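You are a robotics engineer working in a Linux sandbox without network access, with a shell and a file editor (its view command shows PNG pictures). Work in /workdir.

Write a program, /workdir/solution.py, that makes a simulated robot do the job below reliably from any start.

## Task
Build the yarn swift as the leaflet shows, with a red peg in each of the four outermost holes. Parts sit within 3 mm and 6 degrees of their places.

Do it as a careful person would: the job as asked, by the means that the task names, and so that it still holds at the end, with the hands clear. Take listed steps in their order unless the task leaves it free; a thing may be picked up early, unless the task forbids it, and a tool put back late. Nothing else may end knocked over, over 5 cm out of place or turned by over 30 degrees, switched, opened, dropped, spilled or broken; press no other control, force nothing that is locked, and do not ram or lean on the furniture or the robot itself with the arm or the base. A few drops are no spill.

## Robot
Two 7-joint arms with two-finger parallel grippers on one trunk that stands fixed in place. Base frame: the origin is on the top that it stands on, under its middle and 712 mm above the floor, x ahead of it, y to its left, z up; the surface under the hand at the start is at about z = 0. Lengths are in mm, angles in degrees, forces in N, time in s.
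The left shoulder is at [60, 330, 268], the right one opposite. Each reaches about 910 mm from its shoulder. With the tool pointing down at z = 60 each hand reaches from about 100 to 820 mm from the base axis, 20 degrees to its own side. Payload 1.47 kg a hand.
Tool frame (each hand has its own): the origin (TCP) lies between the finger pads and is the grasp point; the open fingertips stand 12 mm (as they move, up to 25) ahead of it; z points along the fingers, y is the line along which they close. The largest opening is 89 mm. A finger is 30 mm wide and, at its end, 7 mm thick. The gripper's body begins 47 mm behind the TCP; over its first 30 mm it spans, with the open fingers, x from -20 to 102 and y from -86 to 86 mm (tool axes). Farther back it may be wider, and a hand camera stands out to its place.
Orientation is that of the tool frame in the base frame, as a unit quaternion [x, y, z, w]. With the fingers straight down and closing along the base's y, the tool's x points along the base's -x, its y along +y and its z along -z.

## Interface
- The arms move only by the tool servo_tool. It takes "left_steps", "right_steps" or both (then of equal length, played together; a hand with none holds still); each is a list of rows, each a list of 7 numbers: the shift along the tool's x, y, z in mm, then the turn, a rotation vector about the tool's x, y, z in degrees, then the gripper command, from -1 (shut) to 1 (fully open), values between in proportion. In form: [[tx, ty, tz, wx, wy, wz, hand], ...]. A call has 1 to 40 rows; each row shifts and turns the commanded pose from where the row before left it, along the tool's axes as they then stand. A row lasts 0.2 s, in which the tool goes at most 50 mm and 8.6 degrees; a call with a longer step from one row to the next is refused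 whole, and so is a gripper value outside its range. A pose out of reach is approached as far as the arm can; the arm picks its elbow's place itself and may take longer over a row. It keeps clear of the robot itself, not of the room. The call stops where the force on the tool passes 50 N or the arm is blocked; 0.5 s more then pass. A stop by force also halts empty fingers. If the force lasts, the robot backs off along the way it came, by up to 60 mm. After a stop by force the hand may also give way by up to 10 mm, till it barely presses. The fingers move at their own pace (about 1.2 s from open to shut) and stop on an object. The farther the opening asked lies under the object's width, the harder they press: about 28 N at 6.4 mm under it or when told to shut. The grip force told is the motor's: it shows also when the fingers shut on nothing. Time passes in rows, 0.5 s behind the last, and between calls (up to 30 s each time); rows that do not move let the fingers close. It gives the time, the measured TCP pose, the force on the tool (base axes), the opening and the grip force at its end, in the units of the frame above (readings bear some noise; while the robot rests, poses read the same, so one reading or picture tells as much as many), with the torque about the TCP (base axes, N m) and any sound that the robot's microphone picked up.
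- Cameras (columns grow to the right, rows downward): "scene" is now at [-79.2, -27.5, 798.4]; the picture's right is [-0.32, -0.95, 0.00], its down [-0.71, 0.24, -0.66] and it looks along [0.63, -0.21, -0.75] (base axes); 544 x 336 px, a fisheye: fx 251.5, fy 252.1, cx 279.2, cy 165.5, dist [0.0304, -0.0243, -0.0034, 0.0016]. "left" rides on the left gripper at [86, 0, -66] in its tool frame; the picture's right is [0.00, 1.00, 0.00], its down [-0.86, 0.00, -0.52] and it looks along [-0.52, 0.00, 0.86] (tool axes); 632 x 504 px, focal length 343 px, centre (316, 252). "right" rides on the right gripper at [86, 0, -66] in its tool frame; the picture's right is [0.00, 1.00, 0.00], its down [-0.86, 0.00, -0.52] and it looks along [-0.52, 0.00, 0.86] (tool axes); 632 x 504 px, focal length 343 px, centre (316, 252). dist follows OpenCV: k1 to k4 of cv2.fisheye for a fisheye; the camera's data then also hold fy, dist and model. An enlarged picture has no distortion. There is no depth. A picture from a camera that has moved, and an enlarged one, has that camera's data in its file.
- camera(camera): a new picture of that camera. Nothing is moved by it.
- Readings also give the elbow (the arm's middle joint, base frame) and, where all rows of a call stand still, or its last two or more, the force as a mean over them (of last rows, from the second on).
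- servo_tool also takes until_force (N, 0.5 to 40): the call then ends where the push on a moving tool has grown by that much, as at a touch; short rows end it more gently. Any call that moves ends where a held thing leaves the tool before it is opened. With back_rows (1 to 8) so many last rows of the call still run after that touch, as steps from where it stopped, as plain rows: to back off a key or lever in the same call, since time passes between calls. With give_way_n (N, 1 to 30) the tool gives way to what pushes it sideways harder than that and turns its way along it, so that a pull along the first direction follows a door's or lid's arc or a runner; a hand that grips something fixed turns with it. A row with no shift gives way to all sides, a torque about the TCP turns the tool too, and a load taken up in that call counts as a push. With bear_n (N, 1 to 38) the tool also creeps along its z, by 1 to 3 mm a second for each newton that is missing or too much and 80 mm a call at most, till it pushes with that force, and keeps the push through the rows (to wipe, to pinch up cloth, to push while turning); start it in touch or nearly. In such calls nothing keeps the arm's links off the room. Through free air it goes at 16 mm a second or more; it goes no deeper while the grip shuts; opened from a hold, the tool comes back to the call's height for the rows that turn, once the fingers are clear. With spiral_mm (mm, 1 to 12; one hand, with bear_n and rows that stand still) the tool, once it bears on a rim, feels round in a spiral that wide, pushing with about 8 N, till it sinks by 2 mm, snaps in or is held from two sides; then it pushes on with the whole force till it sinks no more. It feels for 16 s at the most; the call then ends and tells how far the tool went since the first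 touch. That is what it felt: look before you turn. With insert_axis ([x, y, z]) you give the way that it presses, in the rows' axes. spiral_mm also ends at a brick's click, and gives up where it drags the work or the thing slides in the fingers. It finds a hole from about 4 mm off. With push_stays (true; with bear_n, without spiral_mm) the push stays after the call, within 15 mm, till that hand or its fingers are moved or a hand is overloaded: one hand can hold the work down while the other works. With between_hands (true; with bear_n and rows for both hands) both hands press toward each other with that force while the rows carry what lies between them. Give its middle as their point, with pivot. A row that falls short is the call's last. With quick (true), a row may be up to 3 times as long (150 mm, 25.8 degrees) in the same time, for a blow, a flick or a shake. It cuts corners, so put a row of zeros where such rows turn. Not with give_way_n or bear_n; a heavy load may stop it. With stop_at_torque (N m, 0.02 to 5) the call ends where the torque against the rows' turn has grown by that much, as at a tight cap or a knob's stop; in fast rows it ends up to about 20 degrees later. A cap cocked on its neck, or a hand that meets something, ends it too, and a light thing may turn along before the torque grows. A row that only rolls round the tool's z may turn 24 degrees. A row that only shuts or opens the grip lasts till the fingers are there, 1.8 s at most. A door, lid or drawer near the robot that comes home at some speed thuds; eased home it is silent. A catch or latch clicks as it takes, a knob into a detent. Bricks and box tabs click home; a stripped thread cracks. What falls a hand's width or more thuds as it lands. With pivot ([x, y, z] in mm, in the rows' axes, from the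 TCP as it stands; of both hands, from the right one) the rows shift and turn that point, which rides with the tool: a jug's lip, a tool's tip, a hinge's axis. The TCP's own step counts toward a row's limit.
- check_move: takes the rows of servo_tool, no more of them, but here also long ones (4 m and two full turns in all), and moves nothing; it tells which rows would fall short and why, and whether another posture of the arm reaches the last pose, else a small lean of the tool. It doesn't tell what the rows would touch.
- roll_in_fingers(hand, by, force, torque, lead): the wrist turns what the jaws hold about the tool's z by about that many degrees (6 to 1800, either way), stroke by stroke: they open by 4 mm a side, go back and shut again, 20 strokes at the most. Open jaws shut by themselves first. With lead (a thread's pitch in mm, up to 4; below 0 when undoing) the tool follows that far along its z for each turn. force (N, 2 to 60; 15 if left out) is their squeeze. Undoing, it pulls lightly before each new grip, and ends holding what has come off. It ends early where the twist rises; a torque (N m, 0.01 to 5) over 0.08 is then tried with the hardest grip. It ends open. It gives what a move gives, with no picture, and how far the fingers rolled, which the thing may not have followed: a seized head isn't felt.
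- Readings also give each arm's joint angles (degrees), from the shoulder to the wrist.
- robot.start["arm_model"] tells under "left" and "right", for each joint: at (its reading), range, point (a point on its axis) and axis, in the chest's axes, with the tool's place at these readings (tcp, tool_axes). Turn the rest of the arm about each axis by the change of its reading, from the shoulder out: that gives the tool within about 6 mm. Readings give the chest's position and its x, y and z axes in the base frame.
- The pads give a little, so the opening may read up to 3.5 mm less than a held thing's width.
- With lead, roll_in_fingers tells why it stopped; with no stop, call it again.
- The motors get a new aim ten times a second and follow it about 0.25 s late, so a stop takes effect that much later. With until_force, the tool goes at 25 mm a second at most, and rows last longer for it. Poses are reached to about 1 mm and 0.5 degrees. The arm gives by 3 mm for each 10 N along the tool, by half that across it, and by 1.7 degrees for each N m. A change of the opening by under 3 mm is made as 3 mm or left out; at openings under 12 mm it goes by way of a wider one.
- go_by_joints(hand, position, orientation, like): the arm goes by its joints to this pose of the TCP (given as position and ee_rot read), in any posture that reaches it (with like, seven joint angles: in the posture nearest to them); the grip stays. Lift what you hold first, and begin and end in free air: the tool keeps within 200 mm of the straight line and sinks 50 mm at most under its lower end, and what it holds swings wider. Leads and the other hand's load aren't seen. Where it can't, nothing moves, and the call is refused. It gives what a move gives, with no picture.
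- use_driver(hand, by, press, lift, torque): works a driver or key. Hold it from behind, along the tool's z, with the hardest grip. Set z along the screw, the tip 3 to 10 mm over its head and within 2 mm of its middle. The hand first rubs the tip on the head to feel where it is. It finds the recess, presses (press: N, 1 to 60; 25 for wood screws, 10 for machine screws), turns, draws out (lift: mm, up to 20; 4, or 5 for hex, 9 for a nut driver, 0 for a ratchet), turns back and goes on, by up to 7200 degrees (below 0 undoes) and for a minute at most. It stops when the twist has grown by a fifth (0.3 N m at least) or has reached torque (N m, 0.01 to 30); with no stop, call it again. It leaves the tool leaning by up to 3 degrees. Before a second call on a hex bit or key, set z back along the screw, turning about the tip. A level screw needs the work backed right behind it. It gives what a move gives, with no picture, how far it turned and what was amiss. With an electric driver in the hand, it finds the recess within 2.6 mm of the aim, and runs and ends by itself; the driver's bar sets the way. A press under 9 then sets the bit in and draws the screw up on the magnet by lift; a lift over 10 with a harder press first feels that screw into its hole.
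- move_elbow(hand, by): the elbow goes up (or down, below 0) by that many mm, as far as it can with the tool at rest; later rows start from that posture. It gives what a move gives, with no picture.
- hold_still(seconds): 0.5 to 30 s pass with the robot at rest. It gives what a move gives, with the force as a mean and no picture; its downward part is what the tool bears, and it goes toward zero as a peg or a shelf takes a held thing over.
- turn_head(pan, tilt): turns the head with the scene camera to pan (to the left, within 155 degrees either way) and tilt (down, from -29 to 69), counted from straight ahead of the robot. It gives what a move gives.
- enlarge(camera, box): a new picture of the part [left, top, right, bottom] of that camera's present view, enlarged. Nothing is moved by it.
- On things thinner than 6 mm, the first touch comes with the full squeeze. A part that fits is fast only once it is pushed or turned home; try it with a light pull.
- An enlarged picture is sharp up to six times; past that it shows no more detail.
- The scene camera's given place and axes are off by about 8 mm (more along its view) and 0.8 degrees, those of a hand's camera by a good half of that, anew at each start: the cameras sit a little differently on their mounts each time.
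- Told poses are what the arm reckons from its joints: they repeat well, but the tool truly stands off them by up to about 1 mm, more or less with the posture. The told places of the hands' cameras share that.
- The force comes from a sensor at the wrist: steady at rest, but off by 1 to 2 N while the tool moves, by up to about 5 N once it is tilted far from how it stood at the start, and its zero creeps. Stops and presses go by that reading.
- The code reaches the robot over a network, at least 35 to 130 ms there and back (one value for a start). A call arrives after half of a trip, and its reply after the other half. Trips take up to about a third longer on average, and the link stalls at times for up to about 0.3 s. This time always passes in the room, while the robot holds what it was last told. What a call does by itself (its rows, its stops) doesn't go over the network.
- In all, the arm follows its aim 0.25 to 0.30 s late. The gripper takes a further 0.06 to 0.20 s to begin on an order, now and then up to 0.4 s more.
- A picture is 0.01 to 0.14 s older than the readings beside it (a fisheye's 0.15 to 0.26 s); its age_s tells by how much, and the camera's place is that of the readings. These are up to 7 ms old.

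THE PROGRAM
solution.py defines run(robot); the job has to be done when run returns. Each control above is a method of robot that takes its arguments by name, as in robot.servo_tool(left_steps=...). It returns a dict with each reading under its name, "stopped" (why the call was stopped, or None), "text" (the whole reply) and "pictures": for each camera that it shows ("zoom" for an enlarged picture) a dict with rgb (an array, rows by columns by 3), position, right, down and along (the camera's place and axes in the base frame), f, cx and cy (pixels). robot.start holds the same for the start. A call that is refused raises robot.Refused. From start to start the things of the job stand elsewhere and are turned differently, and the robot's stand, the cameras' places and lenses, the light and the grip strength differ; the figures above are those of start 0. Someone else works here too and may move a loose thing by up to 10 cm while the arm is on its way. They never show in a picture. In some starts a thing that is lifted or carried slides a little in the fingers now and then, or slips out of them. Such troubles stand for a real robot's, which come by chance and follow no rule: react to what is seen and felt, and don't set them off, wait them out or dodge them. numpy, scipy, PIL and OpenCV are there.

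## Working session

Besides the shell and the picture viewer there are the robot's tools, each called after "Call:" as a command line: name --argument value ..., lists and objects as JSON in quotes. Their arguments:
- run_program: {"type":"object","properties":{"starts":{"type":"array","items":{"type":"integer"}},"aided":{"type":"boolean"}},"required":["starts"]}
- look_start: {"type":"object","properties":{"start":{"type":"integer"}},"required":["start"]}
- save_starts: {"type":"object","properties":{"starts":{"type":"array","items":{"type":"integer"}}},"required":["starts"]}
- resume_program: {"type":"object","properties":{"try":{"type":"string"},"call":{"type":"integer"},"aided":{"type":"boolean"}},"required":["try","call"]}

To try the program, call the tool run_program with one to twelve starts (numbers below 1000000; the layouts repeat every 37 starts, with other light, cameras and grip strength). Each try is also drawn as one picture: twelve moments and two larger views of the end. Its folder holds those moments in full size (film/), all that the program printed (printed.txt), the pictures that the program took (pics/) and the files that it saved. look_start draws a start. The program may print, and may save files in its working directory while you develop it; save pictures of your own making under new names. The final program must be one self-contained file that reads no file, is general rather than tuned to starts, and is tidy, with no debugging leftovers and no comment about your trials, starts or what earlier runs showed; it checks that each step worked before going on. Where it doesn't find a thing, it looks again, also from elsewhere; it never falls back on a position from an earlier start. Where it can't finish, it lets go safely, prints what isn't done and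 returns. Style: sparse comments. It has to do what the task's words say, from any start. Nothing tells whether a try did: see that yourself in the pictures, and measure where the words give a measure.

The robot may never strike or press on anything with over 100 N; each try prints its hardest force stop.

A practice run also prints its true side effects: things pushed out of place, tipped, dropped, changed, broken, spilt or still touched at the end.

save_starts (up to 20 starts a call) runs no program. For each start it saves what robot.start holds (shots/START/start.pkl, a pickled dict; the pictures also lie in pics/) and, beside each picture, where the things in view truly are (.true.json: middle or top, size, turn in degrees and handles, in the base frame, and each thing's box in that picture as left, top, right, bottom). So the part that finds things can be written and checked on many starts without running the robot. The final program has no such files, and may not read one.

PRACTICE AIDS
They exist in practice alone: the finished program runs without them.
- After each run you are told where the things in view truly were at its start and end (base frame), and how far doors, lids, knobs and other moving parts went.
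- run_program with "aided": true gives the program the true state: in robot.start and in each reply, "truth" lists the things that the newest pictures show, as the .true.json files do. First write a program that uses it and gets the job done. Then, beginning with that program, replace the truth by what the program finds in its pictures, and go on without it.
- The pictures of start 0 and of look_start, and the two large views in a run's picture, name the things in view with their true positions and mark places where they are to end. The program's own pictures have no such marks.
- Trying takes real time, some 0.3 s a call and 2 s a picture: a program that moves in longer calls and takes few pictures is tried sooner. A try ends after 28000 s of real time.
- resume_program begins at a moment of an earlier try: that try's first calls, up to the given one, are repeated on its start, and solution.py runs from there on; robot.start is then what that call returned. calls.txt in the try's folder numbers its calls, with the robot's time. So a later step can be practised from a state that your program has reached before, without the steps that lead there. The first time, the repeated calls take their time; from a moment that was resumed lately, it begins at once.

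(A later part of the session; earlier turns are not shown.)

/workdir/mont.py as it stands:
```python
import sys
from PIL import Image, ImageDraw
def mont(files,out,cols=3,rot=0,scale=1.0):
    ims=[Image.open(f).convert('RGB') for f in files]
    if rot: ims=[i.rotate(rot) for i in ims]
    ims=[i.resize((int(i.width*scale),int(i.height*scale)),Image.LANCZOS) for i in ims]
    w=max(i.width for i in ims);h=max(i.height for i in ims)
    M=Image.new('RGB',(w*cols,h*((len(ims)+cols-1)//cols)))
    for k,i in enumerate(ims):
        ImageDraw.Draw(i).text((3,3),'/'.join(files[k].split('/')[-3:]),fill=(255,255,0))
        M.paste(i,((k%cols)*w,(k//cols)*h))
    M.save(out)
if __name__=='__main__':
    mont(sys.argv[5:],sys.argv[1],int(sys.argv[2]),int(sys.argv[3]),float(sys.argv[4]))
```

```bash
cd /workdir && cat src/f_bench.py
```

```text
# ---------------------------------------------------------------- the bench

FAINT, ENOUGH, SURE = 0.45, 0.58, 0.78  # shares of a shape's edges that the pictures bear out


class Part:
    def __init__(self, name, shape, pose=None):
        self.name, self.shape, self.pose = name, shape, pose

    @property
    def solids(self):
        return [] if self.pose is None else [s.moved(self.pose) for s in self.shape.solids]

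    @property
    def centre(self):
        return self.pose[:3, 3]


def level(pose):
    return shift(*pose[:3, 3]) @ turn(z=heading(pose[:, 0]))


class Seat:
    """A place for a part: on which other part, how placed on that, and how far it slides in."""

    def __init__(self, shape, base, offset, depth=0, beside=()):
        self.shape, self.base, self.offset, self.depth = shape, base, offset, depth
        self.beside = list(beside)

    def turned(self, symmetry):
        return Seat(self.shape, self.base, self.offset @ symmetry, self.depth, self.beside)

    @property
    def pose(self):
        if self.base is None:
            return self.offset
        if self.base.pose is None:
            return None
        pose = level(self.base.pose) @ self.offset
        return lifted(pose, (self.base.pose @ self.offset - pose)[2, 3])

    def is_near(self, part, across=8.0, along=100.0, tilt=20.0):
        if part.shape is not self.shape or part.pose is None or self.pose is None:
            return False
        off = inv(self.pose if self.base is None else self.base.pose @ self.offset) @ part.pose
        upright = abs(off[2, 2]) if self.shape is COLLAR else off[2, 2]
        return norm(off[:2, 3]) < across and abs(off[2, 3]) < along \
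            and upright > np.cos(np.radians(tilt))

    def holds(self, part):
        along = 4.0 if self.shape is PEG else 2.5
        tilt = 8.0 if self.shape is TEAL_ARM else 5.0  # a single peg may tip it
        return self.is_near(part, 4.5, along, tilt) and (self.shape.is_round or abs(
            wrap(heading(part.pose[:, 0]) - heading(self.pose[:, 0]), 180)) < 20)

    def leaning(self):
        """Poses of a pin that stands askew here."""
        tip = shift(z=self.shape.half[2])
        return [self.pose @ inv(tip) @ shift(z=tilt / 3) @ turn(z=way) @ turn(x=tilt) @ tip
                for tilt in range(6, 40, 4) for way in range(0, 360, 10)]


def loose_play(shape):
    """How far a searched pose may be off, in mm and degrees."""
    return 3, 3, 2, 3, 3, 0 if shape.is_round else 2


def is_green(tones):
    return (tones[..., 0] < -0.13) & (tones[..., 1] < -0.05) & (tones[..., 1] > -0.4)


def table_grid(pitch):
    x, y = np.meshgrid(np.arange(0, 520, pitch), np.arange(-1000, 1000, pitch))
    return np.stack([x, y, np.full(x.shape, MAT_TOP)], -1)


def largest_patch(mask):
    mask = cv2.morphologyEx(mask.astype(np.uint8), cv2.MORPH_OPEN, np.ones((3, 3)))
    count, labels = cv2.connectedComponents(cv2.dilate(mask, np.ones((15, 15))))
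    return (labels == np.bincount(labels.ravel(), mask.ravel(), count).argmax()) & (mask > 0)


def mat_from_head(robot):
    """Roughly where the green mat lies."""
    grid = table_grid(5)
    for pan in (0, -35, 35):
        robot.turn_head(pan=pan, tilt=62)
        robot.hold_still(seconds=0.5)
        picture = robot.camera(camera="scene")["pictures"]["scene"]
        axes = np.array([picture[k] for k in ("right", "down", "along")])
        rays = (grid - picture["position"]) @ axes.T
        off_axis = np.arctan2(norm(rays[..., :2]), rays[..., 2])[..., None]
        pixels = unit(rays[..., :2]) * off_axis * picture["f"] + (picture["cx"], picture["cy"])
        rgb = cv2.blur(np.asarray(picture["rgb"], np.float32), (3, 3))
        mat = largest_patch(is_green(log_tones(cv2.remap(rgb, np.float32(pixels), None,
                                                         cv2.INTER_LINEAR))))
        if mat.sum() > 800:
            return grid[mat]
    raise Trouble("the green mat is not in sight")


def mat_in_views(views):
    """The pose that covers most green, and the share of the mat that is seen green there."""
    grid, found = table_grid(4), []
    for yaw in range(-10, 11):
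        turned = shift(265) @ turn(z=yaw) @ shift(-265)
        green = np.zeros(grid.shape[:2], bool)
        for view in views:
            pixels = np.float32(view.project(apply(turned, grid)))
            green |= is_green(cv2.remap(view.tones, pixels, None, cv2.INTER_NEAREST))
        share = cv2.blur(cv2.blur(np.float32(green), (71, 191)), (5, 5))
        centre = apply(turned, grid.reshape(-1, 3)[share.argmax()])
        found.append((shift(*centre[:2]) @ turn(z=yaw), share.max()))
    return max(found, key=lambda result: result[1])


class Bench:
    """What is known of the things on the table, and the means to look at them and move there."""

    def __init__(self, robot):
        self.robot, self.arm, self.held = robot, None, None
        self.parts, self.stack, self.holes = [], [], []
        self.helping = []  # the other hand's solids, while it is over the mat
        self.false_finds, self.hunted_in_vain = [], []
        self.setbacks = self.undoings = self.reversals = 0

    def start(self):
        readings = dict(self.robot.start)
        arms = [Arm(self.robot, name, readings) for name in ("left", "right")]
        patch = mat_from_head(self.robot)
        side = np.sign(patch[:, 1].mean())
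        self.arm, self.idle = arms if side > 0 else arms[::-1]
        inner_end = side * np.percentile(side * patch[:, 1], 0.5)
        self.board = shift(np.percentile(patch[:, 0], 99) - 138, inner_end + side * 380)
        note('head', self.board[:3, 3])  #D
        self.park_idle_arm(-side)
        self.furnish()
        self.arm.move([lifted(self.arm.pose, max(0, 330 - self.arm.pose[2, 3]))])
        for _ in range(3):
            views = self.survey()
            self.board, share = mat_in_views(views)
            note('mat', untwist(self.board), share)  #D
            self.furnish()
            if share > 0.65 and self.calibrate(views):
                break
        else:
            raise Trouble("the board could not be measured")
        tones = np.vstack([view.tones[is_green(view.tones)] for view in views])
        self.tint = np.median(tones, 0)
        self.list_parts()
        self.take_stock(views)

    def list_parts(self):
        self.foot = foot = Part("bottom foot", BOTTOM_FOOT, self.board @ JIG)
        self.spindle = Part("spindle", SPINDLE, self.board @ SPINDLE_STAND)
        plain, teal = Part("plain arm", PLAIN_ARM), Part("teal arm", TEAL_ARM)
        self.parts = [foot, Part("cross foot", CROSS_FOOT), self.spindle, Part("collar", COLLAR),
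                      plain, teal] + [Part("peg", PEG, self.board @ at) for at in PEG_STANDS]
        self.stack = [Seat(CROSS_FOOT, foot, turn(z=90), 24),
                      Seat(SPINDLE, foot, shift(z=36), 20),
                      Seat(COLLAR, foot, shift(z=23), 68),
                      Seat(PLAIN_ARM, foot, shift(z=ARM_HEIGHT) @ turn(z=45), 46),
                      Seat(TEAL_ARM, plain, turn(z=90), 46)]
        self.holes = [Seat(PEG, bar, shift(side * PEG_HOLES[-1], 0, 40), 15)
                      for bar in (plain, teal) for side in (-1, 1)]

    def park_idle_arm(self, side):
        idle = self.idle
        outward = np.clip(side * (self.board[1, 3] - idle.base[1]) + 720, 0, 250)
        away = idle.to_polar(idle.pose)
        away[1], away[2] = min(away[1], 480), max(away[2], 300)
        away = idle.from_polar(away)
        azimuth = side * np.degrees(np.arcsin(outward / 300))
        self.parked = idle.from_polar((azimuth, 300, 330, 0, 0, 0))
        idle.move([away] + idle.sweep(away, self.parked)[::2])

    def furnish(self):
        """The things that stay put: table and mat, stands, leaflet, walls, the robot itself."""
        def on_board(solids):
            return [solid.moved(self.board) for solid in solids]

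        self.ground = [box((-1500, 1500), (-1500, 1500), (-200, 0))]
        self.ground += on_board([box((-140, 140), (-380, 380), (-100, MAT_TOP))])
        self.stands = [Seat(PEG, None, self.board @ at, 15) for at in PEG_STANDS]
        self.stands.append(Seat(SPINDLE, None, self.board @ SPINDLE_STAND, 22))
        self.blocks = on_board(
            [Solid(shift(*stand[:2, 3], 14), (12, 12, 8)) for stand in PEG_STANDS] +
            [Solid(shift(*SPINDLE_STAND[:2, 3], 17), (13, 13, 11))] +
            [box((-6, 46), (s * 98, s * 117), (6, 16)) for s in (-1, 1)])
        leaflet = [box((0, 40), (-213, 213), (-20, 40)), box((-4, 12), (-213, 213), (60, 304))]
        self.fixtures = on_board([solid.moved(shift(149) @ turn(y=28)) for solid in leaflet])
        self.leaflet_edge = self.fixtures[0]
        self.fixtures += [post(-15, 0, 50, (0, 90)), post(-25, 0, 50, (90, 800))]
        self.keep_out = on_board([box((WALL_THINGS + 35, 600), (-600, 600), (190, 900)),
                                  box((WALL_THINGS, 600), (600, 1500), (170, 900)),
                                  box((WALL_THINGS, 600), (-1500, -600), (170, 900)),
                                  box((395, 600), (-1500, 1500), (0, 900)),
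                                  box((240, 600), (-212, 212), (0, 170)),
                                  box((270, 600), (-212, 212), (170, 270)),
                                  box((-600, 600), (890, 1200), (0, 900))])
        self.keep_out.append(post(-10, 0, 61, (0, 95)))
        for x, y, _ in (self.arm.base, self.idle.base):
            self.fixtures += [post(x, y, 63, (0, 12)), post(x, y, 47, (0, 330)),
                              box((x - 150, x), (y - 35, y + 35), (0, 80))]
            self.keep_out += [post(x, y, 69, (0, 330)),
                              box((x - 150, x + 80), (y - 35, y + 35), (34, 90))]
        if self.idle.pose[2, 3] < 400:
            self.keep_out.append(box((-300, 105), (-90, 90), (-500, 15)).moved(self.idle.pose))

    def things(self, *but):
        return self.blocks + [s for part in self.parts if part not in but for s in part.solids]

    def hiding(self, *but):
        return self.things(*but) + self.fixtures + self.helping

    def obstacles(self, *but):
        return self.things(*but) + self.fixtures + self.keep_out

    def from_wall(self, pose, points):
        """Level steps from a pose until the points are no longer under what hangs on the wall."""
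        overhang = apply(inv(self.board) @ pose, points)[:, 0].max() - WALL_THINGS
        return [shift(-x) @ pose for x in np.arange(20, overhang + 40, 20) if overhang > 0]

    def routes(self, start, end, points, solids, floor=0.0):
        """Ways up, round the arm's base and down again, the lowest first."""
        way_out, way_in = ([pose] + self.from_wall(pose, points) for pose in (start, end))
        if not all(is_clear([pose], points, solids, 2) for pose in way_out[1:] + way_in[1:]):
            return
        start, end = way_out.pop(), way_in[-1]
        lowest = max(start[2, 3], floor)
        rooms = [solid.distance(apply(start, points)).min() for solid in solids]
        untouched = [solid for solid, room in zip(solids, rooms) if room > 0]
        solids = [solid.grown(min(0, room - 3)) if solid in self.keep_out else solid
                  for solid, room in zip(solids, rooms)]
        for margin, rise in itertools.product((15, 7), (0, 20, 45, 75, 110, 160, 220)):
            a = lifted(start, lowest + rise - start[2, 3])
            b = lifted(end, max(0, lowest + rise - end[2, 3]))
            if not (is_clear(column(start, a[2, 3] - start[2, 3]), points, untouched, 0.0)
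                    and is_clear(column(end, b[2, 3] - end[2, 3]), points, solids, 1.0)):
                continue
            for lag, bulge in itertools.product((0, 35, -35), (0, 40, -40, 90, -90, -170)):
                sweep = self.arm.sweep(a, b, bulge, lag)
                steps = np.arange(len(sweep))
                margins = np.minimum(margin, 2 + 5 * np.minimum(steps, steps[::-1]))
                if is_clear(sweep, points, solids + self.ground, margins) and (
                        bulge == lag == 0 or np.isfinite(max(map(self.arm.strain, sweep[1:-1])))):
                    yield way_out[1:] + [start] * bool(way_out) + sweep[::2] + way_in[::-1]

    def free_routes(self, end, opening):
        start = self.arm.pose
        floor = 200 if norm(start[:2, 3] - end[:2, 3]) > 60 else 0
        return self.routes(start, end, hand_points(opening), self.obstacles() + self.helping, floor)

    def travel(self, routes, onward, stride):
        """Takes the first route that the arm can follow and go on from; tells if there is one."""
        for path in itertools.islice(routes, 8):
            if self.arm.can_follow(path, onward):
                self.arm.move(path, stride)
                return True
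        note('no way')  #D
        return False

    def go(self, end):
        return (np.isfinite(self.arm.strain(end))
                and self.travel(self.free_routes(end, self.arm.opening), [], 45))

    def ease_shoulder(self):
        """Unwinds a shoulder that heads for its stops, from where the upper arm stands upright."""
        arm, azimuth = self.arm, -55 * np.sign(self.arm.base[1])
        if abs(arm.joints[2]) > 55 and self.go(arm.from_polar((azimuth, 480, 330, 0, 0, 0))):
            arm.raise_elbow()
            note('unwind', arm.joints)  #D
            for radius in (440, 380):
                arm.unwind(azimuth, radius, 330)
            note('unwound', arm.joints)  #D

    def survey(self, x=115, spin=None, span=330):
        """Views from above along the board; with a spin, from the side."""
        self.ease_shoulder()
        spots = [apply(self.board, (x, y, 330)) for y in np.linspace(-span, span, 3 + span // 200)]
        if self.arm.pose[1, 3] > self.board[1, 3]:
            spots.reverse()
        self.arm.set_fingers(89)
        views = [self.arm.look() for spot in spots
                 if self.go(tool_pose(spot, heading(spot - self.arm.base) + spin if spin else 0))]
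        if not views:
            raise Trouble("the hand can't get to where it sees the board")
        return views

    def calibrate(self, far_views):
        """Finds the camera's mount error and the board from the mat's outline and grid."""
        near_views, error = [], self.arm.mount_error
        for y, spin in ((60, 110), (0, 0), (-60, -110)):
            spot = apply(self.board, (40, y, 200))
            if self.go(tool_pose(spot, heading(spot - self.arm.base) + spin)):
                if not spin:
                    self.arm.raise_elbow()
                near_views.append(self.arm.look())
        all_views = far_views + near_views
        outline = [(MAT_EDGE, np.eye(4)), (BOTTOM_FOOT, JIG)] + [(PEG, p) for p in PEG_STANDS]

        def refine(guess, views, shapes, reaches, sigma=(4, 4, 8, 0.5, 0.5, 0.5, 1, 1, 0, 0, 0, 1)):
            def layout(x):
                error[:] = (guess + x)[:6]
                board = self.board @ twist((guess + x)[6:])
                return [(view, shape, board @ at, ()) for view in views for shape, at in shapes]
            return guess + adjust(layout, sigma, reaches)

        for ahead in (0, -12, 12) if near_views[1:] else ():
            # Seen from all round, the mount error cancels out in the board's mean place.
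            x = ahead * np.eye(12)[6]
            x = np.mean([refine(x, [view], outline, (25, 10, 4), (0,) * 6 + (10, 10, 6, 0, 0, 1))
                         for view in near_views], 0)
            x[8] = 0
            x = refine(x, all_views, outline, (16, 8, 4, 1.5))
            x = refine(x, all_views, [(MAT_GRID, np.eye(4))], (1.5, 1.5))
            board = self.board @ twist(x[6:])
            grid, foot = np.transpose([[support([(view, MAT_GRID, board, ())]),
                                        support([(view, BOTTOM_FOOT, board @ JIG, ())])]
                                       for view in near_views])
            rim = support([(view, MAT_EDGE, board, ()) for view in all_views])
            note('cal', x, untwist(board), grid, foot, '%.2f' % rim)  #D
            if grid.min() > 0.3 and rim > 0.3 and np.median(foot) > FAINT:
                self.board = board
                self.furnish()
                return True
        return False

    def follow_board(self, views):
        """The board lies loose: if it was pushed, all that is on it is looked for further on."""
        board, others = self.board, self.hiding()
        for shape, reaches in ((MAT_EDGE, (20, 8, 3, 1)), (MAT_GRID, (1.5, 1.5))):
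            share, motion = fit([(shape, board, others)], views, board, (6, 6, 0, 0, 0, 1), reaches)
            board = motion @ board
        note('board', '%.2f' % share, moved(self.board, board))  #D
        if share > 0.35:
            for part in self.parts:
                if part.pose is not None:
                    part.pose = board @ inv(self.board) @ part.pose
            self.board = board
            self.furnish()

    def fits(self, part, guesses, views, sigma=None, pivot=None):
        """The support and the pose found near each guess, the best first."""
        shape, others = part.shape, self.hiding(part)
        sigma = sigma or ((3, 3, 1.5, 1.5, 1.5, 0) if shape.is_round else (3, 3, 1.5, 0.7, 1, 2))
        found = []
        for guess in guesses:
            share, motion = fit([(shape, guess, others)], views,
                                guess if pivot is None else pivot, sigma)
            found.append((share, motion @ guess))
        return sorted(found, key=lambda result: -result[0])

    def locate(self, part, guesses, views, sigma=None, pivot=None, least=ENOUGH):
        """Takes the pose near the guesses that the views bear out best; gives its support, or 0."""
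        for share, pose in self.fits(part, guesses, views, sigma, pivot)[:1]:
            note('locate' if share > least else 'MISS', part.name, [v.id for v in views], len(guesses), '%.2f' % share, moved(guesses[0] if part.pose is None else part.pose, pose), truth(part, pose))  #D
            if share > least:
                part.pose = pose
                return share
        return 0.0

    def track(self, part, views):
        return part.pose is not None and self.locate(part, [part.pose], views)

    def inspect(self, part, guess, far_views):
        """Looks from near by, if the hand gets there, whether a part lies as guessed."""
        arm, centre, views = self.arm, guess[:3, 3], []
        offset = (centre - arm.base) * (1, 1, 0)
        x, y, _ = arm.base + unit(offset) * np.clip(norm(offset), 220, 620)
        for aside, spin in itertools.product((0, 100), (45, -45, 0, 110, -110)):
            spot = np.array([min(x + aside, self.board[0, 3] + 115), y, 200])
            if len(views) < 2 and self.go(tool_pose(spot, heading(spot - arm.base) + spin)):
                views.append(arm.zoom(arm.look(), centre, part.shape.half.max() + 25))
        return self.locate(part, [guess, guess @ turn(x=180)], views or far_views,
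                           loose_play(part.shape), least=ENOUGH if part.shape is SPINDLE else 0.68)

    def find(self, part, views):
        """Searches the views for a part: first where it belongs, then however it may lie."""
        shape = part.shape
        seats = [seat for seat in self.stack + self.holes + self.stands
                 if seat.shape is shape and seat.pose is not None
                 and not any(map(seat.is_near, self.parts))]
        yaws = range(-15, 16, 3) if shape is PLAIN_ARM else (0,)
        if self.locate(part, [seat.pose @ turn(z=yaw) for seat in seats for yaw in yaws], views):
            return
        twins = [solid for other in self.parts if other.shape.colour == shape.colour
                 for solid in other.solids]
        evidence = [Evidence(view, shape.colour, self.tint, self.things(), self.fixtures + twins)
                    for view in views]
        corners = np.array([(-90, -650), (640, 650)]) + (0, self.board[1, 3])
        guesses = search(shape, evidence, lying(shape, evidence, *corners))
        if shape is PEG:
            guesses += search(shape, evidence, [pose for seat in seats for pose in seat.leaning()])
        if shape is not COLLAR:
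            guesses += [guess @ turn(x=180) for guess in guesses]
        if shape is SPINDLE:
            guesses += search_by_top(shape, evidence, *corners)
        bearers = self.hiding() + self.ground
        found = [(share, pose) for share, pose in self.fits(part, guesses, views, loose_play(shape))
                 if share > 0.35 and not is_clear([pose], shape.body, bearers, 8)
                 and is_clear([pose], np.zeros((1, 3)), self.keep_out, -10)]
        for _ in range(min(3, len(found))):
            share, pose = max(((share - self.doubt(shape, pose), pose) for share, pose in found),
                              key=lambda result: result[0])
            note('find', part.name, len(guesses), '%.2f' % share, truth(part, pose))  #D
            if share > SURE and shape is not SPINDLE:
                part.pose = pose
            if part.pose is not None or share < 0.2 or self.inspect(part, pose, views):
                return
            self.false_finds.append((shape, pose))

    def doubt(self, shape, pose):
        return 0.3 * any(other is shape and norm(place[:3, 3] - pose[:3, 3]) < 8
                         for other, place in self.false_finds)

    def forget(self, part):
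        self.false_finds.append((part.shape, part.pose))
        part.pose = None

    def is_mounted(self, part):
        """Whether a part is on the hub, or stands in a hole or a stand, however badly."""
        return norm((part.centre - self.foot.centre)[:2]) < 8 or any(
            seat.is_near(part, 30, 20, 42) for seat in self.holes + self.stands)

    def is_filled(self, seat):
        return any(seat.holds(part) for part in self.parts if part is not self.held)

    def steps_done(self):
        return max((n for n, seat in enumerate(self.stack, 1) if self.is_filled(seat)), default=0)

    def built_parts(self):
        pegs = [part for part in self.parts
                if part is not self.held and any(hole.holds(part) for hole in self.holes)]
        return self.parts[:self.steps_done() + 1] + pegs

    def pegs_in(self, bar):
        return [peg for peg in self.built_parts()[6:]
                if abs(apply(inv(bar.pose), peg.centre)[1]) < 30]

    def loose_parts(self):
        built = self.built_parts()
        return [part for part in self.parts if part not in built]

    def take_stock(self, views):
        """Measures all parts anew. Those in the jig and the hub may be hidden, but can't leave."""
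        self.follow_board(views)
        captive = self.parts[:min(self.steps_done() + 1, 4)]
        lost = [part for part in self.parts if not self.track(part, views) and part not in captive]
        for part in lost:
            part.pose = None
        for part in lost:
            self.find(part, views)
```

```bash
cd /workdir && cat src/e_arm.py
```

```text
# ---------------------------------------------------------------- moving

class Trouble(Exception):
    """A step went wrong in a way that another attempt may mend."""


HAND_BODY = [box((-22, 38), (-52, 52), (-75, -47)), box((-32, 32), (-52, 52), (-110, -80)),
             box((-59, -32), (-18, 18), (-126, -84)), box((69, 103), (-15, 15), (-84, -48)),
             box((45, 75), (-7, 7), (-120, -84)),
             post(0, 0, 52, (-220, -120)), post(0, 0, 70, (-330, -230))]
BODY_POINTS = np.vstack([surface(s, s.half[0] / 2 if s.is_round else 13) for s in HAND_BODY])


@cache
def hand_points(opening):
    tip, y = finger_reach(opening), opening / 2
    links = [(x, s * (y + 17 + 31 * t), tip - 38 - 30 * t)
             for x in (-9, 9) for s in (-1, 1) for t in np.linspace(0, 1, 5)]
    return np.vstack([BODY_POINTS, links] + [surface(s, 10) for s in finger_solids(opening)])


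def hand_solids(pose, opening):
    links = box((-9, 9), (-opening / 2 - 48, opening / 2 + 48), (-47, -25))
    return [solid.moved(pose) for solid in HAND_BODY + finger_solids(opening) + [links]]


def tool_pose(point, yaw, pitch=0.0):
    """Fingers down with the camera toward yaw; a positive pitch lowers the camera."""
    return shift(*point) @ turn(z=yaw) @ turn(x=180) @ turn(y=-pitch)


def lifted(pose, height):
    return shift(z=height) @ pose


def column(pose, height):
    return [lifted(pose, z) for z in np.linspace(0, height, int(abs(height) / 15) + 2)]


def backed(pick, distance):
    """The tool drawn back from a grip, as straight up as the open fingers allow."""
    closing = pick[:3, 1]
    return shift(*unit(UP - closing * closing[2]) * distance) @ pick


def is_clear(poses, points, solids, margin):
    """Whether the points keep their margin (one, or one for each pose) from the solids."""
    if len(poses) * len(points) > 5000 and not is_clear(poses, points[::11], solids, margin):
        return False
    cloud = apply(np.array(poses), points)
    margin = np.broadcast_to(margin, len(poses))[:, None]
    low, high = cloud.min(1) - margin, cloud.max(1) + margin
    for solid in solids:
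        centre, extent = solid.pose[:3, 3], np.abs(solid.pose[:3, :3]) @ solid.half
        near = ((low < centre + extent) & (high > centre - extent)).all(1)
        if near.any() and (solid.distance(cloud[near]) < margin[near]).any():
            return False
    return True


class Arm:
    def __init__(self, robot, name, readings):
        self.robot, self.name, self.readings = robot, name, readings
        shoulder = np.add(readings["chest position"], robot.start["arm_model"][name]["point"][0])
        self.base = shoulder * (1, 1, 0)
        self.mount_error = np.zeros(6)
        self.grip_command = 1.0

    @property
    def pose(self):
        axes = Rotation.from_quat(self.readings[f"{self.name}_ee_rot"]).as_matrix()
        return frame(axes, self.readings[f"{self.name}_position"])

    @property
    def opening(self):
        return self.readings[f"{self.name}_opening"]

    @property
    def joints(self):
        return list(self.readings[f"{self.name}_joint angles"])

    def to_polar(self, pose):
        """Azimuth, radius, height, spin and two leans, all reckoned round the arm's base."""
        offset = pose[:3, 3] - self.base
        axes = turn(z=-heading(offset)) @ pose
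        lean = unit(np.array([axes[1, 2], -axes[0, 2], 0])) * angle(-UP, axes[:3, 2])
        spin = heading((turn(*-lean) @ axes)[:, 0])
        return np.array([heading(offset), norm(offset[:2]), offset[2], spin, *lean[:2]])

    def from_polar(self, q):
        azimuth, radius, height, spin, *lean = np.moveaxis(np.array(q, float), -1, 0)

        def turns(*vector):
            return Rotation.from_rotvec(np.stack(np.broadcast_arrays(*vector), -1), degrees=True)

        poses = np.zeros(radius.shape + (4, 4)) + shift(*self.base)
        poses[..., :3, :3] = (turns(0, 0, azimuth) * turns(*lean, 0) * turns(0, 0, spin)
                              * turns(180, 0, 0)).as_matrix()
        poses[..., :3, 3] += turns(0, 0, azimuth).apply(np.stack([radius, 0 * radius, height], -1))
        return poses

    def strain(self, pose):
        """A cost for holding the tool so; infinite where the arm surely cannot."""
        q = self.to_polar(pose)
        wrist = norm((apply(pose, (0, 0, -270)) - self.base)[:2])
        if not 170 < wrist < 700 or q[1] < 85 or abs(q[0]) > 130 or abs(q[3]) > 155:
            return np.inf
        cramped = max(0, np.interp(q[2], (40, 130), (220, 190)) - wrist)
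        return (q[3] / 100) ** 4 + max(0, 205 - wrist, wrist - 650) / 12 + cramped / 2

    def sweep(self, start, end, bulge=0.0, lag=0.0):
        """Poses round the base, swinging outward by bulge and spinning early or late by lag."""
        a, b = self.to_polar(start), self.to_polar(end)
        d = b - a
        length = norm(np.r_[np.radians(d[0]) * max(a[1], b[1]), d[1:3]]) + 2 * abs(bulge)
        turning = abs(d[0] + d[3]) + abs(lag) * 2 + norm(d[4:])
        swing = np.array([0, bulge, 0, lag, 0, 0])
        t = np.linspace(0, 1, 2 * int(max(length / 40, turning / 7)) + 3)[:, None]
        return list(self.from_polar(a + d * t + swing * np.sin(np.pi * t)))

    def row(self, step):
        return [float(v) for v in step] + [self.grip_command]

    def can_follow(self, *paths):
        poses = [self.pose]
        for path in paths:
            poses += path[:-2:len(path) // 16 + 1] + path[-2:]
        rows = [self.row(untwist(inv(a) @ b)) for a, b in zip(poses, poses[1:])]
        try:
            reply = self.robot.check_move(**{f"{self.name}_steps": rows})
        except self.robot.Refused:
            return False
        return "fall short" not in reply["text"]

    def play(self, rows, **options):
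        """Returns why the rows were stopped, or None."""
        for i in range(0, len(rows), 40):
            reply = self.robot.servo_tool(**{f"{self.name}_steps": rows[i:i + 40]}, **options)
            self.readings.update(reply)
            if reply["stopped"]:
                return reply["stopped"]
        return None

    def move(self, poses, stride=45.0, touch=None, **options):
        """Follows the poses. With touch (N) it may end early, and tells whether it did."""
        steps, last = [], self.pose
        for pose in poses:
            step = untwist(inv(last) @ pose)
            n = int(max(norm(step[:3]) / stride, norm(step[3:]) / 8.4)) + 1
            steps += [np.r_[apply(turn(*-step[3:] * i / n), step[:3]), step[3:]] / n
                      for i in range(n)]
            last = pose
        steps = np.vstack([steps, np.zeros((2, 6))])
        # Shifts count in tenths of a mm; what rounding takes from one row goes to the next.
        steps[:, :3] = np.diff(steps[:, :3].cumsum(0).round(1), axis=0, prepend=0)
        if touch:
            options["until_force"] = touch
        stopped = self.play([self.row(step) for step in steps], **options)
        if stopped and (not touch or "left the tool" in stopped):
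            raise Trouble(stopped)
        if not stopped and norm(self.pose[:3, 3] - last[:3, 3]) > 10:
            raise Trouble("the arm fell short")
        return bool(stopped)

    def set_fingers(self, opening):
        self.grip_command = float(np.clip(opening / 44.5 - 1, -1, 1))
        if self.play([self.row(np.zeros(6))]):
            self.play([self.row(np.zeros(6))])

    def shut(self, width):
        self.set_fingers(0)
        if not width - 5 < self.opening < width + 5:
            raise Trouble("the fingers didn't shut on what they were to take")

    def raise_elbow(self):
        self.readings.update(self.robot.move_elbow(hand=self.name, by=100))

    def unwind(self, azimuth, radius, height):
        """Goes to a pose by the joints, so that the third ends in the middle of its range."""
        pose = self.from_polar((azimuth, radius, height, 0, 0, 0))
        with suppress(self.robot.Refused):
            self.readings.update(self.robot.go_by_joints(
                hand=self.name, position=pose[:3, 3].tolist(),
                orientation=Rotation.from_matrix(pose[:3, :3]).as_quat().tolist(),
                like=[float(azimuth), -15, 0, 115, 0, 80, 0]))

    def view(self, picture):
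        return View(picture, self.mount_error, self.pose[:3, 3], self.opening)

    def look(self):
        self.readings.update(self.robot.camera(camera=self.name))
        return self.view(self.readings["pictures"][self.name])

    def zoom(self, view, point, radius):
        """An enlarged view of what lies within the radius of a point."""
        half = np.clip(view.f * radius / norm(point - view.pose[:3, 3]), 45, 240)
        centre = np.clip(view.project(point), half, view.size - half)
        corners = [int(v) for v in (*(centre - half), *(centre + half))]
        return self.view(self.robot.enlarge(camera=self.name, box=corners)["pictures"]["zoom"])
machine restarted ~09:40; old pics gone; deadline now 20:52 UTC
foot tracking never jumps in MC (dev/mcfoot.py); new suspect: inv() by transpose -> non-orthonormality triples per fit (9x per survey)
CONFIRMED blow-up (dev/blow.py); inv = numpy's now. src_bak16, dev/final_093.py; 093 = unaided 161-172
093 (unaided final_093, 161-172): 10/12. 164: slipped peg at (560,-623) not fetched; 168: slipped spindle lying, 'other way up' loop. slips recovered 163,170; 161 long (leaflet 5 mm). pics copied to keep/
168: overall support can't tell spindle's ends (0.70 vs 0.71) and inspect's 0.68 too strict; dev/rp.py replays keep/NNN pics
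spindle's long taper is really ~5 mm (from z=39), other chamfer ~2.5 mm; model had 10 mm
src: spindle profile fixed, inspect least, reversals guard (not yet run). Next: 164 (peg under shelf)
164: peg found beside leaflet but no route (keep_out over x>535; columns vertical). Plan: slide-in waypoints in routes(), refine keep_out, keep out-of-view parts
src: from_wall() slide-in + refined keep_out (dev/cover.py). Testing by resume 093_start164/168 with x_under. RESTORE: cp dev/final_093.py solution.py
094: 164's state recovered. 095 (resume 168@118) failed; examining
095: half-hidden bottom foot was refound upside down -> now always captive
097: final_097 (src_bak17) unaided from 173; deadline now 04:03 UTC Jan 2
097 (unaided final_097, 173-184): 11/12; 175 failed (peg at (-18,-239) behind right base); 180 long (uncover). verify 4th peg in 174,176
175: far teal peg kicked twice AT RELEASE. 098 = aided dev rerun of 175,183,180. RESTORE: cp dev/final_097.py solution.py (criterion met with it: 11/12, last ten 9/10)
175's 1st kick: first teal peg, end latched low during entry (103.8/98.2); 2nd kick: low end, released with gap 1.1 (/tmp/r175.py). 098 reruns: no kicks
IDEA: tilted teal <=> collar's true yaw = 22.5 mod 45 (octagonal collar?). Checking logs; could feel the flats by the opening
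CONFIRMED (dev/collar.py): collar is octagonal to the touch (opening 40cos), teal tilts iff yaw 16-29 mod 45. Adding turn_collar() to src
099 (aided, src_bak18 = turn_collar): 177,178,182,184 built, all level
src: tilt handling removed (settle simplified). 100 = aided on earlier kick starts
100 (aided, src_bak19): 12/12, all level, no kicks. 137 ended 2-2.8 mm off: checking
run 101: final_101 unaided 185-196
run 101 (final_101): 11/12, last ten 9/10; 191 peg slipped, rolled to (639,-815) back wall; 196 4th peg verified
```

```bash
cd /workdir && cat dev/rp.py dev/common.py; grep -n "WALL_THINGS" src/b_shapes.py; cat keep/101_191/printed.txt; awk 'NR>=300' keep/101_191/calls.txt | cut -c1-130 | head -80; ls keep/101_191/pics | grep png | awk -F_ '$1>330' | tr '\n' ' '
```

```text
"""offline access to an unaided run's pictures: j, V = replay('168')"""
exec(open('/workdir/dev/common.py').read())
import json
def replay(s,hand='right'):
    D=f'/workdir/keep/{s}/'
    rob=FakeRobot(); j=Job(rob); rd=dict(rob.start)
    j.arm=Arm(rob,hand,rd); j.idle=Arm(rob,'left' if hand=='right' else 'right',rd)
    def V(n,opening=88.7):
        f=glob.glob(D+'%03d_*.json'%n)[0]
        p=json.load(open(f)); p['rgb']=cv2.imread(f[:-4]+'png')[...,::-1].copy()
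        axes=np.column_stack([p[k] for k in ('right','down','along')]); R=axes@CAMERA_MOUNT[:3,:3].T
        v=View(p,j.arm.mount_error,np.array(p['position'])-R@CAMERA_MOUNT[:3,3],opening); v.id=n; return v
    c=D+'cal.pkl'
    if not os.path.exists(c):
        N=sorted(int(os.path.basename(f).split('_')[0]) for f in glob.glob(D+f'*_{hand}.json'))[1:]
        far=[V(n) for n in N[:4]]; near=iter([V(n) for n in N[4:7]])
        j.board,share=mat_in_views(far); j.furnish()
        j.go=lambda e: True; j.arm.raise_elbow=lambda:0; j.arm.look=lambda: next(near)
        assert j.calibrate(far)
        del j.go
        j.tint=np.median(np.vstack([v.tones[is_green(v.tones)] for v in far]),0)
        pickle.dump((j.board,j.arm.mount_error,j.tint),open(c,'wb'))
    j.board,m,j.tint=pickle.load(open(c,'rb')); j.arm.mount_error[:]=m; j.furnish(); j.list_parts()
    return j,V
import glob,pickle,sys,time,os
src=''.join(open(f).read() for f in sorted(glob.glob('/workdir/src/[a-y]_*.py')))
open('/tmp/all.py','w').write(src)
exec(compile(src,'/tmp/all.py','exec'))
def note(*a): print(*a)
np.set_printoptions(precision=2,suppress=True,linewidth=170)
def overlay(view,items,scale=2,crop=None):
    im=cv2.resize(view.rgb,None,fx=scale,fy=scale,interpolation=cv2.INTER_CUBIC)
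    for it in items:
        shape,pose=it[:2]; others=it[2] if len(it)>2 else ()
        _,px,_,_=view.outline(shape,pose,others)
        for u in px:
            cv2.circle(im,tuple(int(round(v*16)) for v in ((u+.5)*scale-.5)),14,(255,0,255),-1,cv2.LINE_AA,4)
    if crop is not None: im=im[int(crop[1]*scale):int(crop[3]*scale),int(crop[0]*scale):int(crop[2]*scale)]
    return im
def save(ims,name='/workdir/pics/a.png',cols=2):
    h=max(i.shape[0] for i in ims);w=max(i.shape[1] for i in ims)
    M=np.zeros((h*((len(ims)+cols-1)//cols),w*cols,3),'u1')
    for k,i in enumerate(ims): M[k//cols*h:k//cols*h+i.shape[0],k%cols*w:k%cols*w+i.shape[1]]=i
    cv2.imwrite(name,M[...,::-1])
SHAPES={'cross foot':CROSS_FOOT,'collar':COLLAR,'plain arm':PLAIN_ARM,'teal arm':TEAL_ARM,'peg':PEG,'spindle':SPINDLE,'bottom foot':BOTTOM_FOOT}
def moved(a, b): return np.r_[b[:3, 3] - a[:3, 3], untwist(b @ inv(a))[3:]]
def truth(*a): return ''
def load(run):
    f=open(glob.glob(f'/workdir/runs/{run}/views.pkl')[0],'rb'); R=[]
    try:
        while 1: R.append(pickle.load(f))
    except EOFError: pass
    return R
def mkview(r,mount=None):
    v=View(dict(r['pic'],rgb=cv2.imdecode(r['png'],1)),r['mount'] if mount is None else mount,r['tool'][:3,3],r['opening']); v.id=r['id']; return v
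class FakeRobot:
    start=pickle.load(open('/workdir/shots/1/start.pkl','rb'))
    class Refused(Exception): pass
    def check_move(s,**k): return dict(text='every row is in reach')
def mkjob(r):
    rob=FakeRobot(); j=Job(rob); rd=dict(r['readings']); j.arm=Arm(rob,r['arm'],rd); j.idle=Arm(rob,'left' if r['arm']=='right' else 'right',rd)
    j.arm.mount_error[:]=r['mount']; j.board=r['board']; j.tint=r['tint']; j.furnish()
    if hasattr(j,'list_parts'): j.list_parts()
    else: j.parts=[Part(n,SHAPES[n]) for n,_ in r['parts']]
    for p,(n,P) in zip(j.parts,r['parts']): p.pose=P
    if r['held'] is not None: j.held=j.parts[r['held']]; j.in_hand=r['in_hand']
    return j
import collections
def why(j,f):
    """run f and tally which solid blocked which caller"""
    global is_clear
    old=is_clear; C=collections.Counter(); od=Solid.distance; last=[0]
    def dist(s,p): last[0]=s; return od(s,p)
    def spy(*a):
        ok=old(*a)
        if not ok:
            fr=sys._getframe(1); s=last[0]
            C[(fr.f_code.co_name,fr.f_lineno,str(s.pose[:3,3].round()),str(s.half.round()))]+=1
        return ok
    is_clear=spy; Solid.distance=dist; t=time.time(); r=f(); is_clear=old; Solid.distance=od
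    for k,n in C.most_common(int(os.environ.get("N",6))): print('   ',n,*k)
    print('    %.1fs'%(time.time()-t),flush=True); return r
166:WALL_THINGS = 270  # how far beyond the middle of the board they begin
Looking again: stopped in row 7 (right hand): the held thing left the tool; the commanded pose is now the measured one
Not done: peg.
300 404.8 s check_move
301 406.4 s servo_tool
302 406.5 s camera
303 406.6 s check_move
304 409.4 s servo_tool
305 409.4 s camera
306 409.5 s check_move
307 412.3 s servo_tool
308 412.4 s camera
309 412.5 s check_move
310 415.3 s servo_tool
311 415.3 s camera
312 415.4 s check_move
313 415.5 s check_move
314 415.6 s check_move
315 415.6 s check_move
316 415.7 s check_move
317 415.8 s check_move
318 415.8 s check_move
319 415.9 s check_move
320 418.4 s servo_tool
321 418.5 s check_move
322 420.7 s servo_tool
323 420.8 s camera
324 420.8 s check_move
325 423.6 s servo_tool
326 423.7 s camera
327 423.8 s check_move
328 426.6 s servo_tool
329 426.6 s camera
330 426.7 s check_move
331 429.7 s servo_tool
332 429.8 s camera
333 429.9 s check_move
334 432.7 s servo_tool
335 432.7 s camera
336 436.2 s check_move
337 444.8 s servo_tool
338 445.8 s servo_tool
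339 445.9 s camera
340 446.0 s enlarge
341 446.1 s check_move
342 450.1 s servo_tool
343 450.1 s camera
344 450.2 s enlarge
345 450.3 s check_move
346 454.3 s servo_tool
347 454.4 s camera
348 454.5 s enlarge
349 454.6 s check_move
350 458.6 s servo_tool
351 458.6 s camera
352 458.7 s enlarge
353 458.8 s check_move
354 462.8 s servo_tool
355 462.9 s camera
356 463.0 s enlarge
357 463.0 s check_move
358 467.1 s servo_tool
359 467.1 s camera
360 467.2 s enlarge
361 468.1 s servo_tool
362 468.1 s check_move
363 470.9 s servo_tool
364 471.0 s camera
365 471.1 s check_move
366 473.9 s servo_tool
367 473.9 s camera
368 474.0 s check_move
369 476.8 s servo_tool
370 476.9 s camera
371 477.0 s check_move
372 480.0 s servo_tool
373 480.0 s camera
374 480.1 s check_move
375 482.9 s servo_tool
376 483.0 s camera
377 486.7 s check_move
378 495.5 s servo_tool
379 496.7 s servo_tool
332_right.png 335_right.png 339_right.png 342_right.png 345_right.png 348_right.png 361_right.png 364_right.png 367_right.png 370_right.png 373_right.png 378_right.png 379_zoom.png 382_right.png 383_zoom.png 386_right.png 387_zoom.png 390_right.png 391_zoom.png 394_right.png 395_zoom.png 398_right.png 399_zoom.png 404_right.png 407_right.png 410_right.png 413_right.png 416_right.png 421_right.png 422_zoom.png 425_right.png 426_zoom.png 430_right.png 433_right.png 436_right.png 439_right.png 445_right.png 446_zoom.png 448_right.png 449_zoom.png 453_right.png 454_zoom.png 457_right.png 458_zoom.png 460_right.png 461_zoom.png 465_right.png 466_zoom.png 469_right.png 470_zoom.png 473_right.png 474_zoom.png 487_right.png 490_right.png 493_right.png 497_right.png 501_right.png 504_right.png 507_right.png 510_right.png 513_right.png 516_right.png 517_zoom.png 521_right.png 522_zoom.png 525_right.png 526_zoom.png 529_right.png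 530_zoom.png 533_right.png 534_zoom.png 537_right.png 538_zoom.png 542_right.png 545_right.png 548_right.png 551_right.png 555_right.png 559_right.png 560_zoom.png 563_right.png 564_zoom.png 567_right.png 568_zoom.png 571_right.png 572_zoom.png 576_right.png 580_right.png 583_right.png 586_right.png 592_right.png 595_right.png 598_right.png 601_right.png 613_right.png 616_right.png 619_right.png 622_right.png 627_right.png 630_right.png 633_right.png 636_right.png 639_right.png 642_right.png 643_zoom.png 646_right.png 647_zoom.png 650_right.png 651_zoom.png 654_right.png 655_zoom.png 659_right.png 660_zoom.png 663_right.png 664_zoom.png 673_right.png 676_right.png 679_right.png 682_right.png 685_right.png 695_right.png 698_right.png 701_right.png 704_right.png 
```

```bash
cd /workdir && P=keep/101_191/pics; python mont.py /tmp/m191.png 3 0 0.7 $P/332_right.png $P/335_right.png $P/339_right.png $P/342_right.png $P/373_right.png $P/378_right.png $P/379_zoom.png $P/383_zoom.png $P/387_zoom.png; cat src/d_search.py | sed -n 1,175p
```

```text
# ---------------------------------------------------------------- finding things

# log(R/G) and log(B/G) relative to the mat's: their middle, their spread, their slant.
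COLOURS = {"mat": ((0.0, 0.0), (0.11, 0.07), 0.0),
           "teal": ((-0.07, 0.18), (0.28, 0.09), 0.0),
           "red": ((1.05, 0.12), (0.26, 0.25), 0.0),
           "brown": ((0.62, -0.02), (0.11, 0.19), 0.7),
           "beech": ((0.55, -0.19), (0.13, 0.16), 0.2),
           "cream": ((0.35, 0.04), (0.10, 0.12), 0.0),
           "steel": ((0.30, 0.10), (0.18, 0.15), 0.0)}


class Evidence:
    """Where a view shows one colour, and up to what height each pixel is hidden."""

    def __init__(self, view, colour, tint, others=(), ignored=()):
        self.view = view
        middle, width, slant = COLOURS[colour]
        a, b, light = cv2.split(view.tones - np.float32(tint + (*middle, 0)))
        burnt = view.smooth > 248
        a, b = a * ~(burnt[..., 0] & (a < 0)), b * ~(burnt[..., 1] & (b > 0))
        distance = ((a + slant * b) / width[0]) ** 2 + (b / width[1]) ** 2
        if colour not in ("cream", "steel", "beech"):
            distance[burnt[..., 0] & (view.smooth[..., 1] > 200)] = 9
        darkest = -0.3 if colour in ("cream", "steel") else -1.2
        self.like = np.clip((light - darkest) * 4 + 1, 0, 1) / (1 + distance ** 3)
        self.cover = np.full(a.shape, -np.inf, np.float32)
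        fingers = [s.moved(view.tool) for s in finger_solids(view.opening)]
        layers = [(s.pose[2, 3], s) for s in others] + [(1e4, s) for s in (*ignored, *fingers)]
        to_camera = inv(view.pose)
        for height, solid in sorted(layers, key=lambda layer: layer[0]):
            points = surface(solid, max(solid.half.min(), solid.half.max() / 6))
            points = points[apply(to_camera, points)[:, 2] > 10]
            if len(points):
                hull = cv2.convexHull(view.project(points).astype(np.int32))
                cv2.fillConvexPoly(self.cover, hull, float(height))

    @cached_property
    def near_edge(self):
        change = cv2.morphologyEx(self.view.tones, cv2.MORPH_GRADIENT, np.ones((4, 4)))
        strong = (contrast(change) > 0.7).astype(np.uint8)
        distance = cv2.distanceTransform(1 - strong, cv2.DIST_L2, 3)
        return cv2.blur(self.like, (5, 5)) * (distance < 22 * self.view.f / self.view.pose[2, 3])

    def pixels(self, points):
        """The indices of the points' pixels, and which of the points can be seen."""
        pixels = self.view.project(points)
        seen = self.view.inside(pixels, 0)
        u, v = np.moveaxis((pixels * seen[..., None] + 0.5).astype(int), -1, 0)
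        return (v, u), seen & (self.cover[v, u] < points[..., 2])


def contrast(change):
    size = norm(change * np.float32([10, 10, 5])) ** 2
    return size / (1 + size)


def match(shape, poses, evidence, gap=2.0):
    """From 0 to 1 for each pose: how well the pictures show the shape's outline and holes."""
    axes, origins = poses[:, :3, :3], poses[:, :3, 3]
    sums = np.zeros((4, len(poses)))

    def placed(i, points):
        return np.einsum("nij,nj->ni", axes[i], points)

    def faces(eyes, points, normals):
        return eyes @ normals.T - (points * normals).sum(1)

    points, tangents, first, second = np.moveaxis(shape.probes, 1, 0)
    for e in evidence:
        tones = e.view.tones
        eyes = np.einsum("nji,nj->ni", axes, e.view.pose[:3, 3] - origins)
        i, k = np.nonzero(faces(eyes, points, first) * faces(eyes, points, second) < 0)
        out = unit(np.cross(tangents[k], eyes[i] - points[k]))
        out = placed(i, out * gap * np.sign((out * (first + second)[k]).sum(1))[:, None])
        at = placed(i, points[k]) + origins[i]
        (inner, seen), (outer, seen_too) = e.pixels(at - out), e.pixels(at + out)
        seen &= seen_too
        step = np.maximum(contrast(tones[inner] - tones[outer]) * (1 - 0.25 * e.like[outer]), 0)
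        sums[0] += np.bincount(i, seen * e.like[inner] * step, len(poses))
        sums[1] += np.bincount(i, seen, len(poses))
        i, k = np.nonzero(faces(eyes, *np.moveaxis(shape.holes, 1, 0)) > 0.5 * norm(eyes)[:, None])
        at = placed(i, shape.holes[k, 0]) + origins[i]
        hole, seen = e.pixels(at)
        rim = np.min([tones[e.pixels(at + 10 * side * axes[i, :, a])[0]][:, 2]
                      for side in (-1, 1) for a in (0, 1)], 0)
        dark = np.clip((rim - tones[hole][:, 2]) * 3, 0, 1)
        sums[2] += np.bincount(i, seen * dark, len(poses))
        sums[3] += np.bincount(i, seen, len(poses))
    holes = (sums[2] + 0.3) / (sums[3] + 0.5) if len(shape.holes) else 1.0
    return sums[0] / (sums[1] + 0.05 * len(points)) * (0.4 + 0.6 * holes)


def colour_share(points, evidence):
    total, count = 0, 0.3
    for e in evidence:
        pixels, seen = e.pixels(points)
        total, count = total + (e.near_edge[pixels] * seen).sum(-1), count + seen.sum(-1)
    return total / count


def lying(shape, evidence, low, high, count=60000):
    """Poses between two corners of the table that have the shape's colour along their middle."""
    poses = []
    for rest, height in shape.rests:
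        n = count // len(shape.rests)
        tries = int(np.prod(high - low) / 10 / len(shape.rests)) + n
        raised = RANDOM.uniform(0, 70, tries) * (RANDOM.random(tries) < 0.5)
        centres = np.c_[RANDOM.uniform(low, high, (tries, 2)), height + 4 + raised]
        likely = np.flatnonzero(colour_share(centres[:, None], evidence) > 0.45)
        if len(likely):
            pick = RANDOM.choice(likely, min(n, 100 * len(likely)))
            slope = np.arcsin(np.minimum(raised[pick] / shape.half.max(), 0.8))
            angles = np.c_[RANDOM.uniform(0, 2 * np.pi, len(pick)),
                           slope * RANDOM.integers(-1, 2, len(pick))]
            batch = np.tile(np.eye(4), (len(pick), 1, 1))
            batch[:, :3, :3] = Rotation.from_euler("ZY", angles).as_matrix() @ rest[:3, :3]
            batch[:, :3, 3] = centres[pick]
            share = colour_share(apply(batch, shape.core), evidence)
            poses += list(batch[np.argsort(-np.minimum(share, 0.75), kind="stable")[:n // 10]])
    return poses


def polish(shape, pose, evidence, gaps, count=150):
    """Random search near a pose, ever finer. Returns the score and the pose."""
    for gap in gaps:
        sigma = np.repeat([gap, min(gap / shape.half.max(), 0.12)], 3) * (1, 1, 0.5, 0.5, 0.5, 1)
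        steps = RANDOM.normal(0, 1, (count, 6)) * sigma * RANDOM.choice([0.4, 1, 2], (count, 1))
        steps[0] = 0
        poses = np.tile(pose, (count, 1, 1))
        poses[:, :3, :3] = Rotation.from_rotvec(steps[:, 3:]).as_matrix() @ pose[:3, :3]
        poses[:, :3, 3] += steps[:, :3]
        poses[1::3, :3, 3] += np.outer(RANDOM.normal(0, gap / 25, len(poses[1::3])),
                                       pose[:3, :3] @ shape.core[0])
        sunk = -apply(poses, shape.probes[::3, 0])[..., 2].min(1)
        scores = match(shape, poses, evidence, gap) - 0.02 * np.maximum(sunk - 2, 0)
        pose = poses[scores.argmax()]
    return scores.max(), pose


def search(shape, evidence, poses):
    """The few likeliest poses of a shape near any of the given ones."""
    if not poses:
        return []
    poses = np.array(poses)
    scores = match(shape, poses, evidence, min(6.0, 0.7 * shape.half.min()))
    marks, found = apply(poses, shape.core), []
    while len(found) < 12 and scores.max() > 0.05:
        best = scores.argmax()
        found.append((0.0, poses[best]))
        same_way_up = np.abs(poses[:, 2, 2] - poses[best, 2, 2]) < 0.5
        scores[same_way_up & (norm(marks - marks[best]).max(1) < 20)] = 0
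    for gaps, keep in (((5, 4, 3), 12), ((4, 3, 3, 2), 6), ((3, 2, 2, 2), 4)):
        found = sorted((polish(shape, pose, evidence, gaps) for _, pose in found[:keep]),
                       key=lambda result: -result[0])
    return [pose for score, pose in found if score > 0.2]


def search_by_top(shape, evidence, low, high):
    """Upright poses of a mirror-bright pin, of which only the top has a colour of its own."""
    x, y = np.meshgrid(*(np.arange(a, b, 2.5) for a, b in zip(low, high)))
    ring = np.array([edge[0] for edge in ring_edge(0 * Z, 9, Z, 8)])
    found = []
    for ground in (0, MAT_TOP, MAT_TOP + 18, MAT_TOP + 24):
        tops = np.c_[x.ravel(), y.ravel(), np.full(x.size, ground + 2 * shape.half[2])]
        tops = tops[colour_share(tops[:, None], evidence) > 0.6]
        if len(tops):
            around = colour_share(tops[:, None] + ring, evidence)
            best = np.argmax(colour_share(tops[:, None], evidence) - around)
            found.append(shift(*tops[best] - shape.half[2] * Z))
    return found
```

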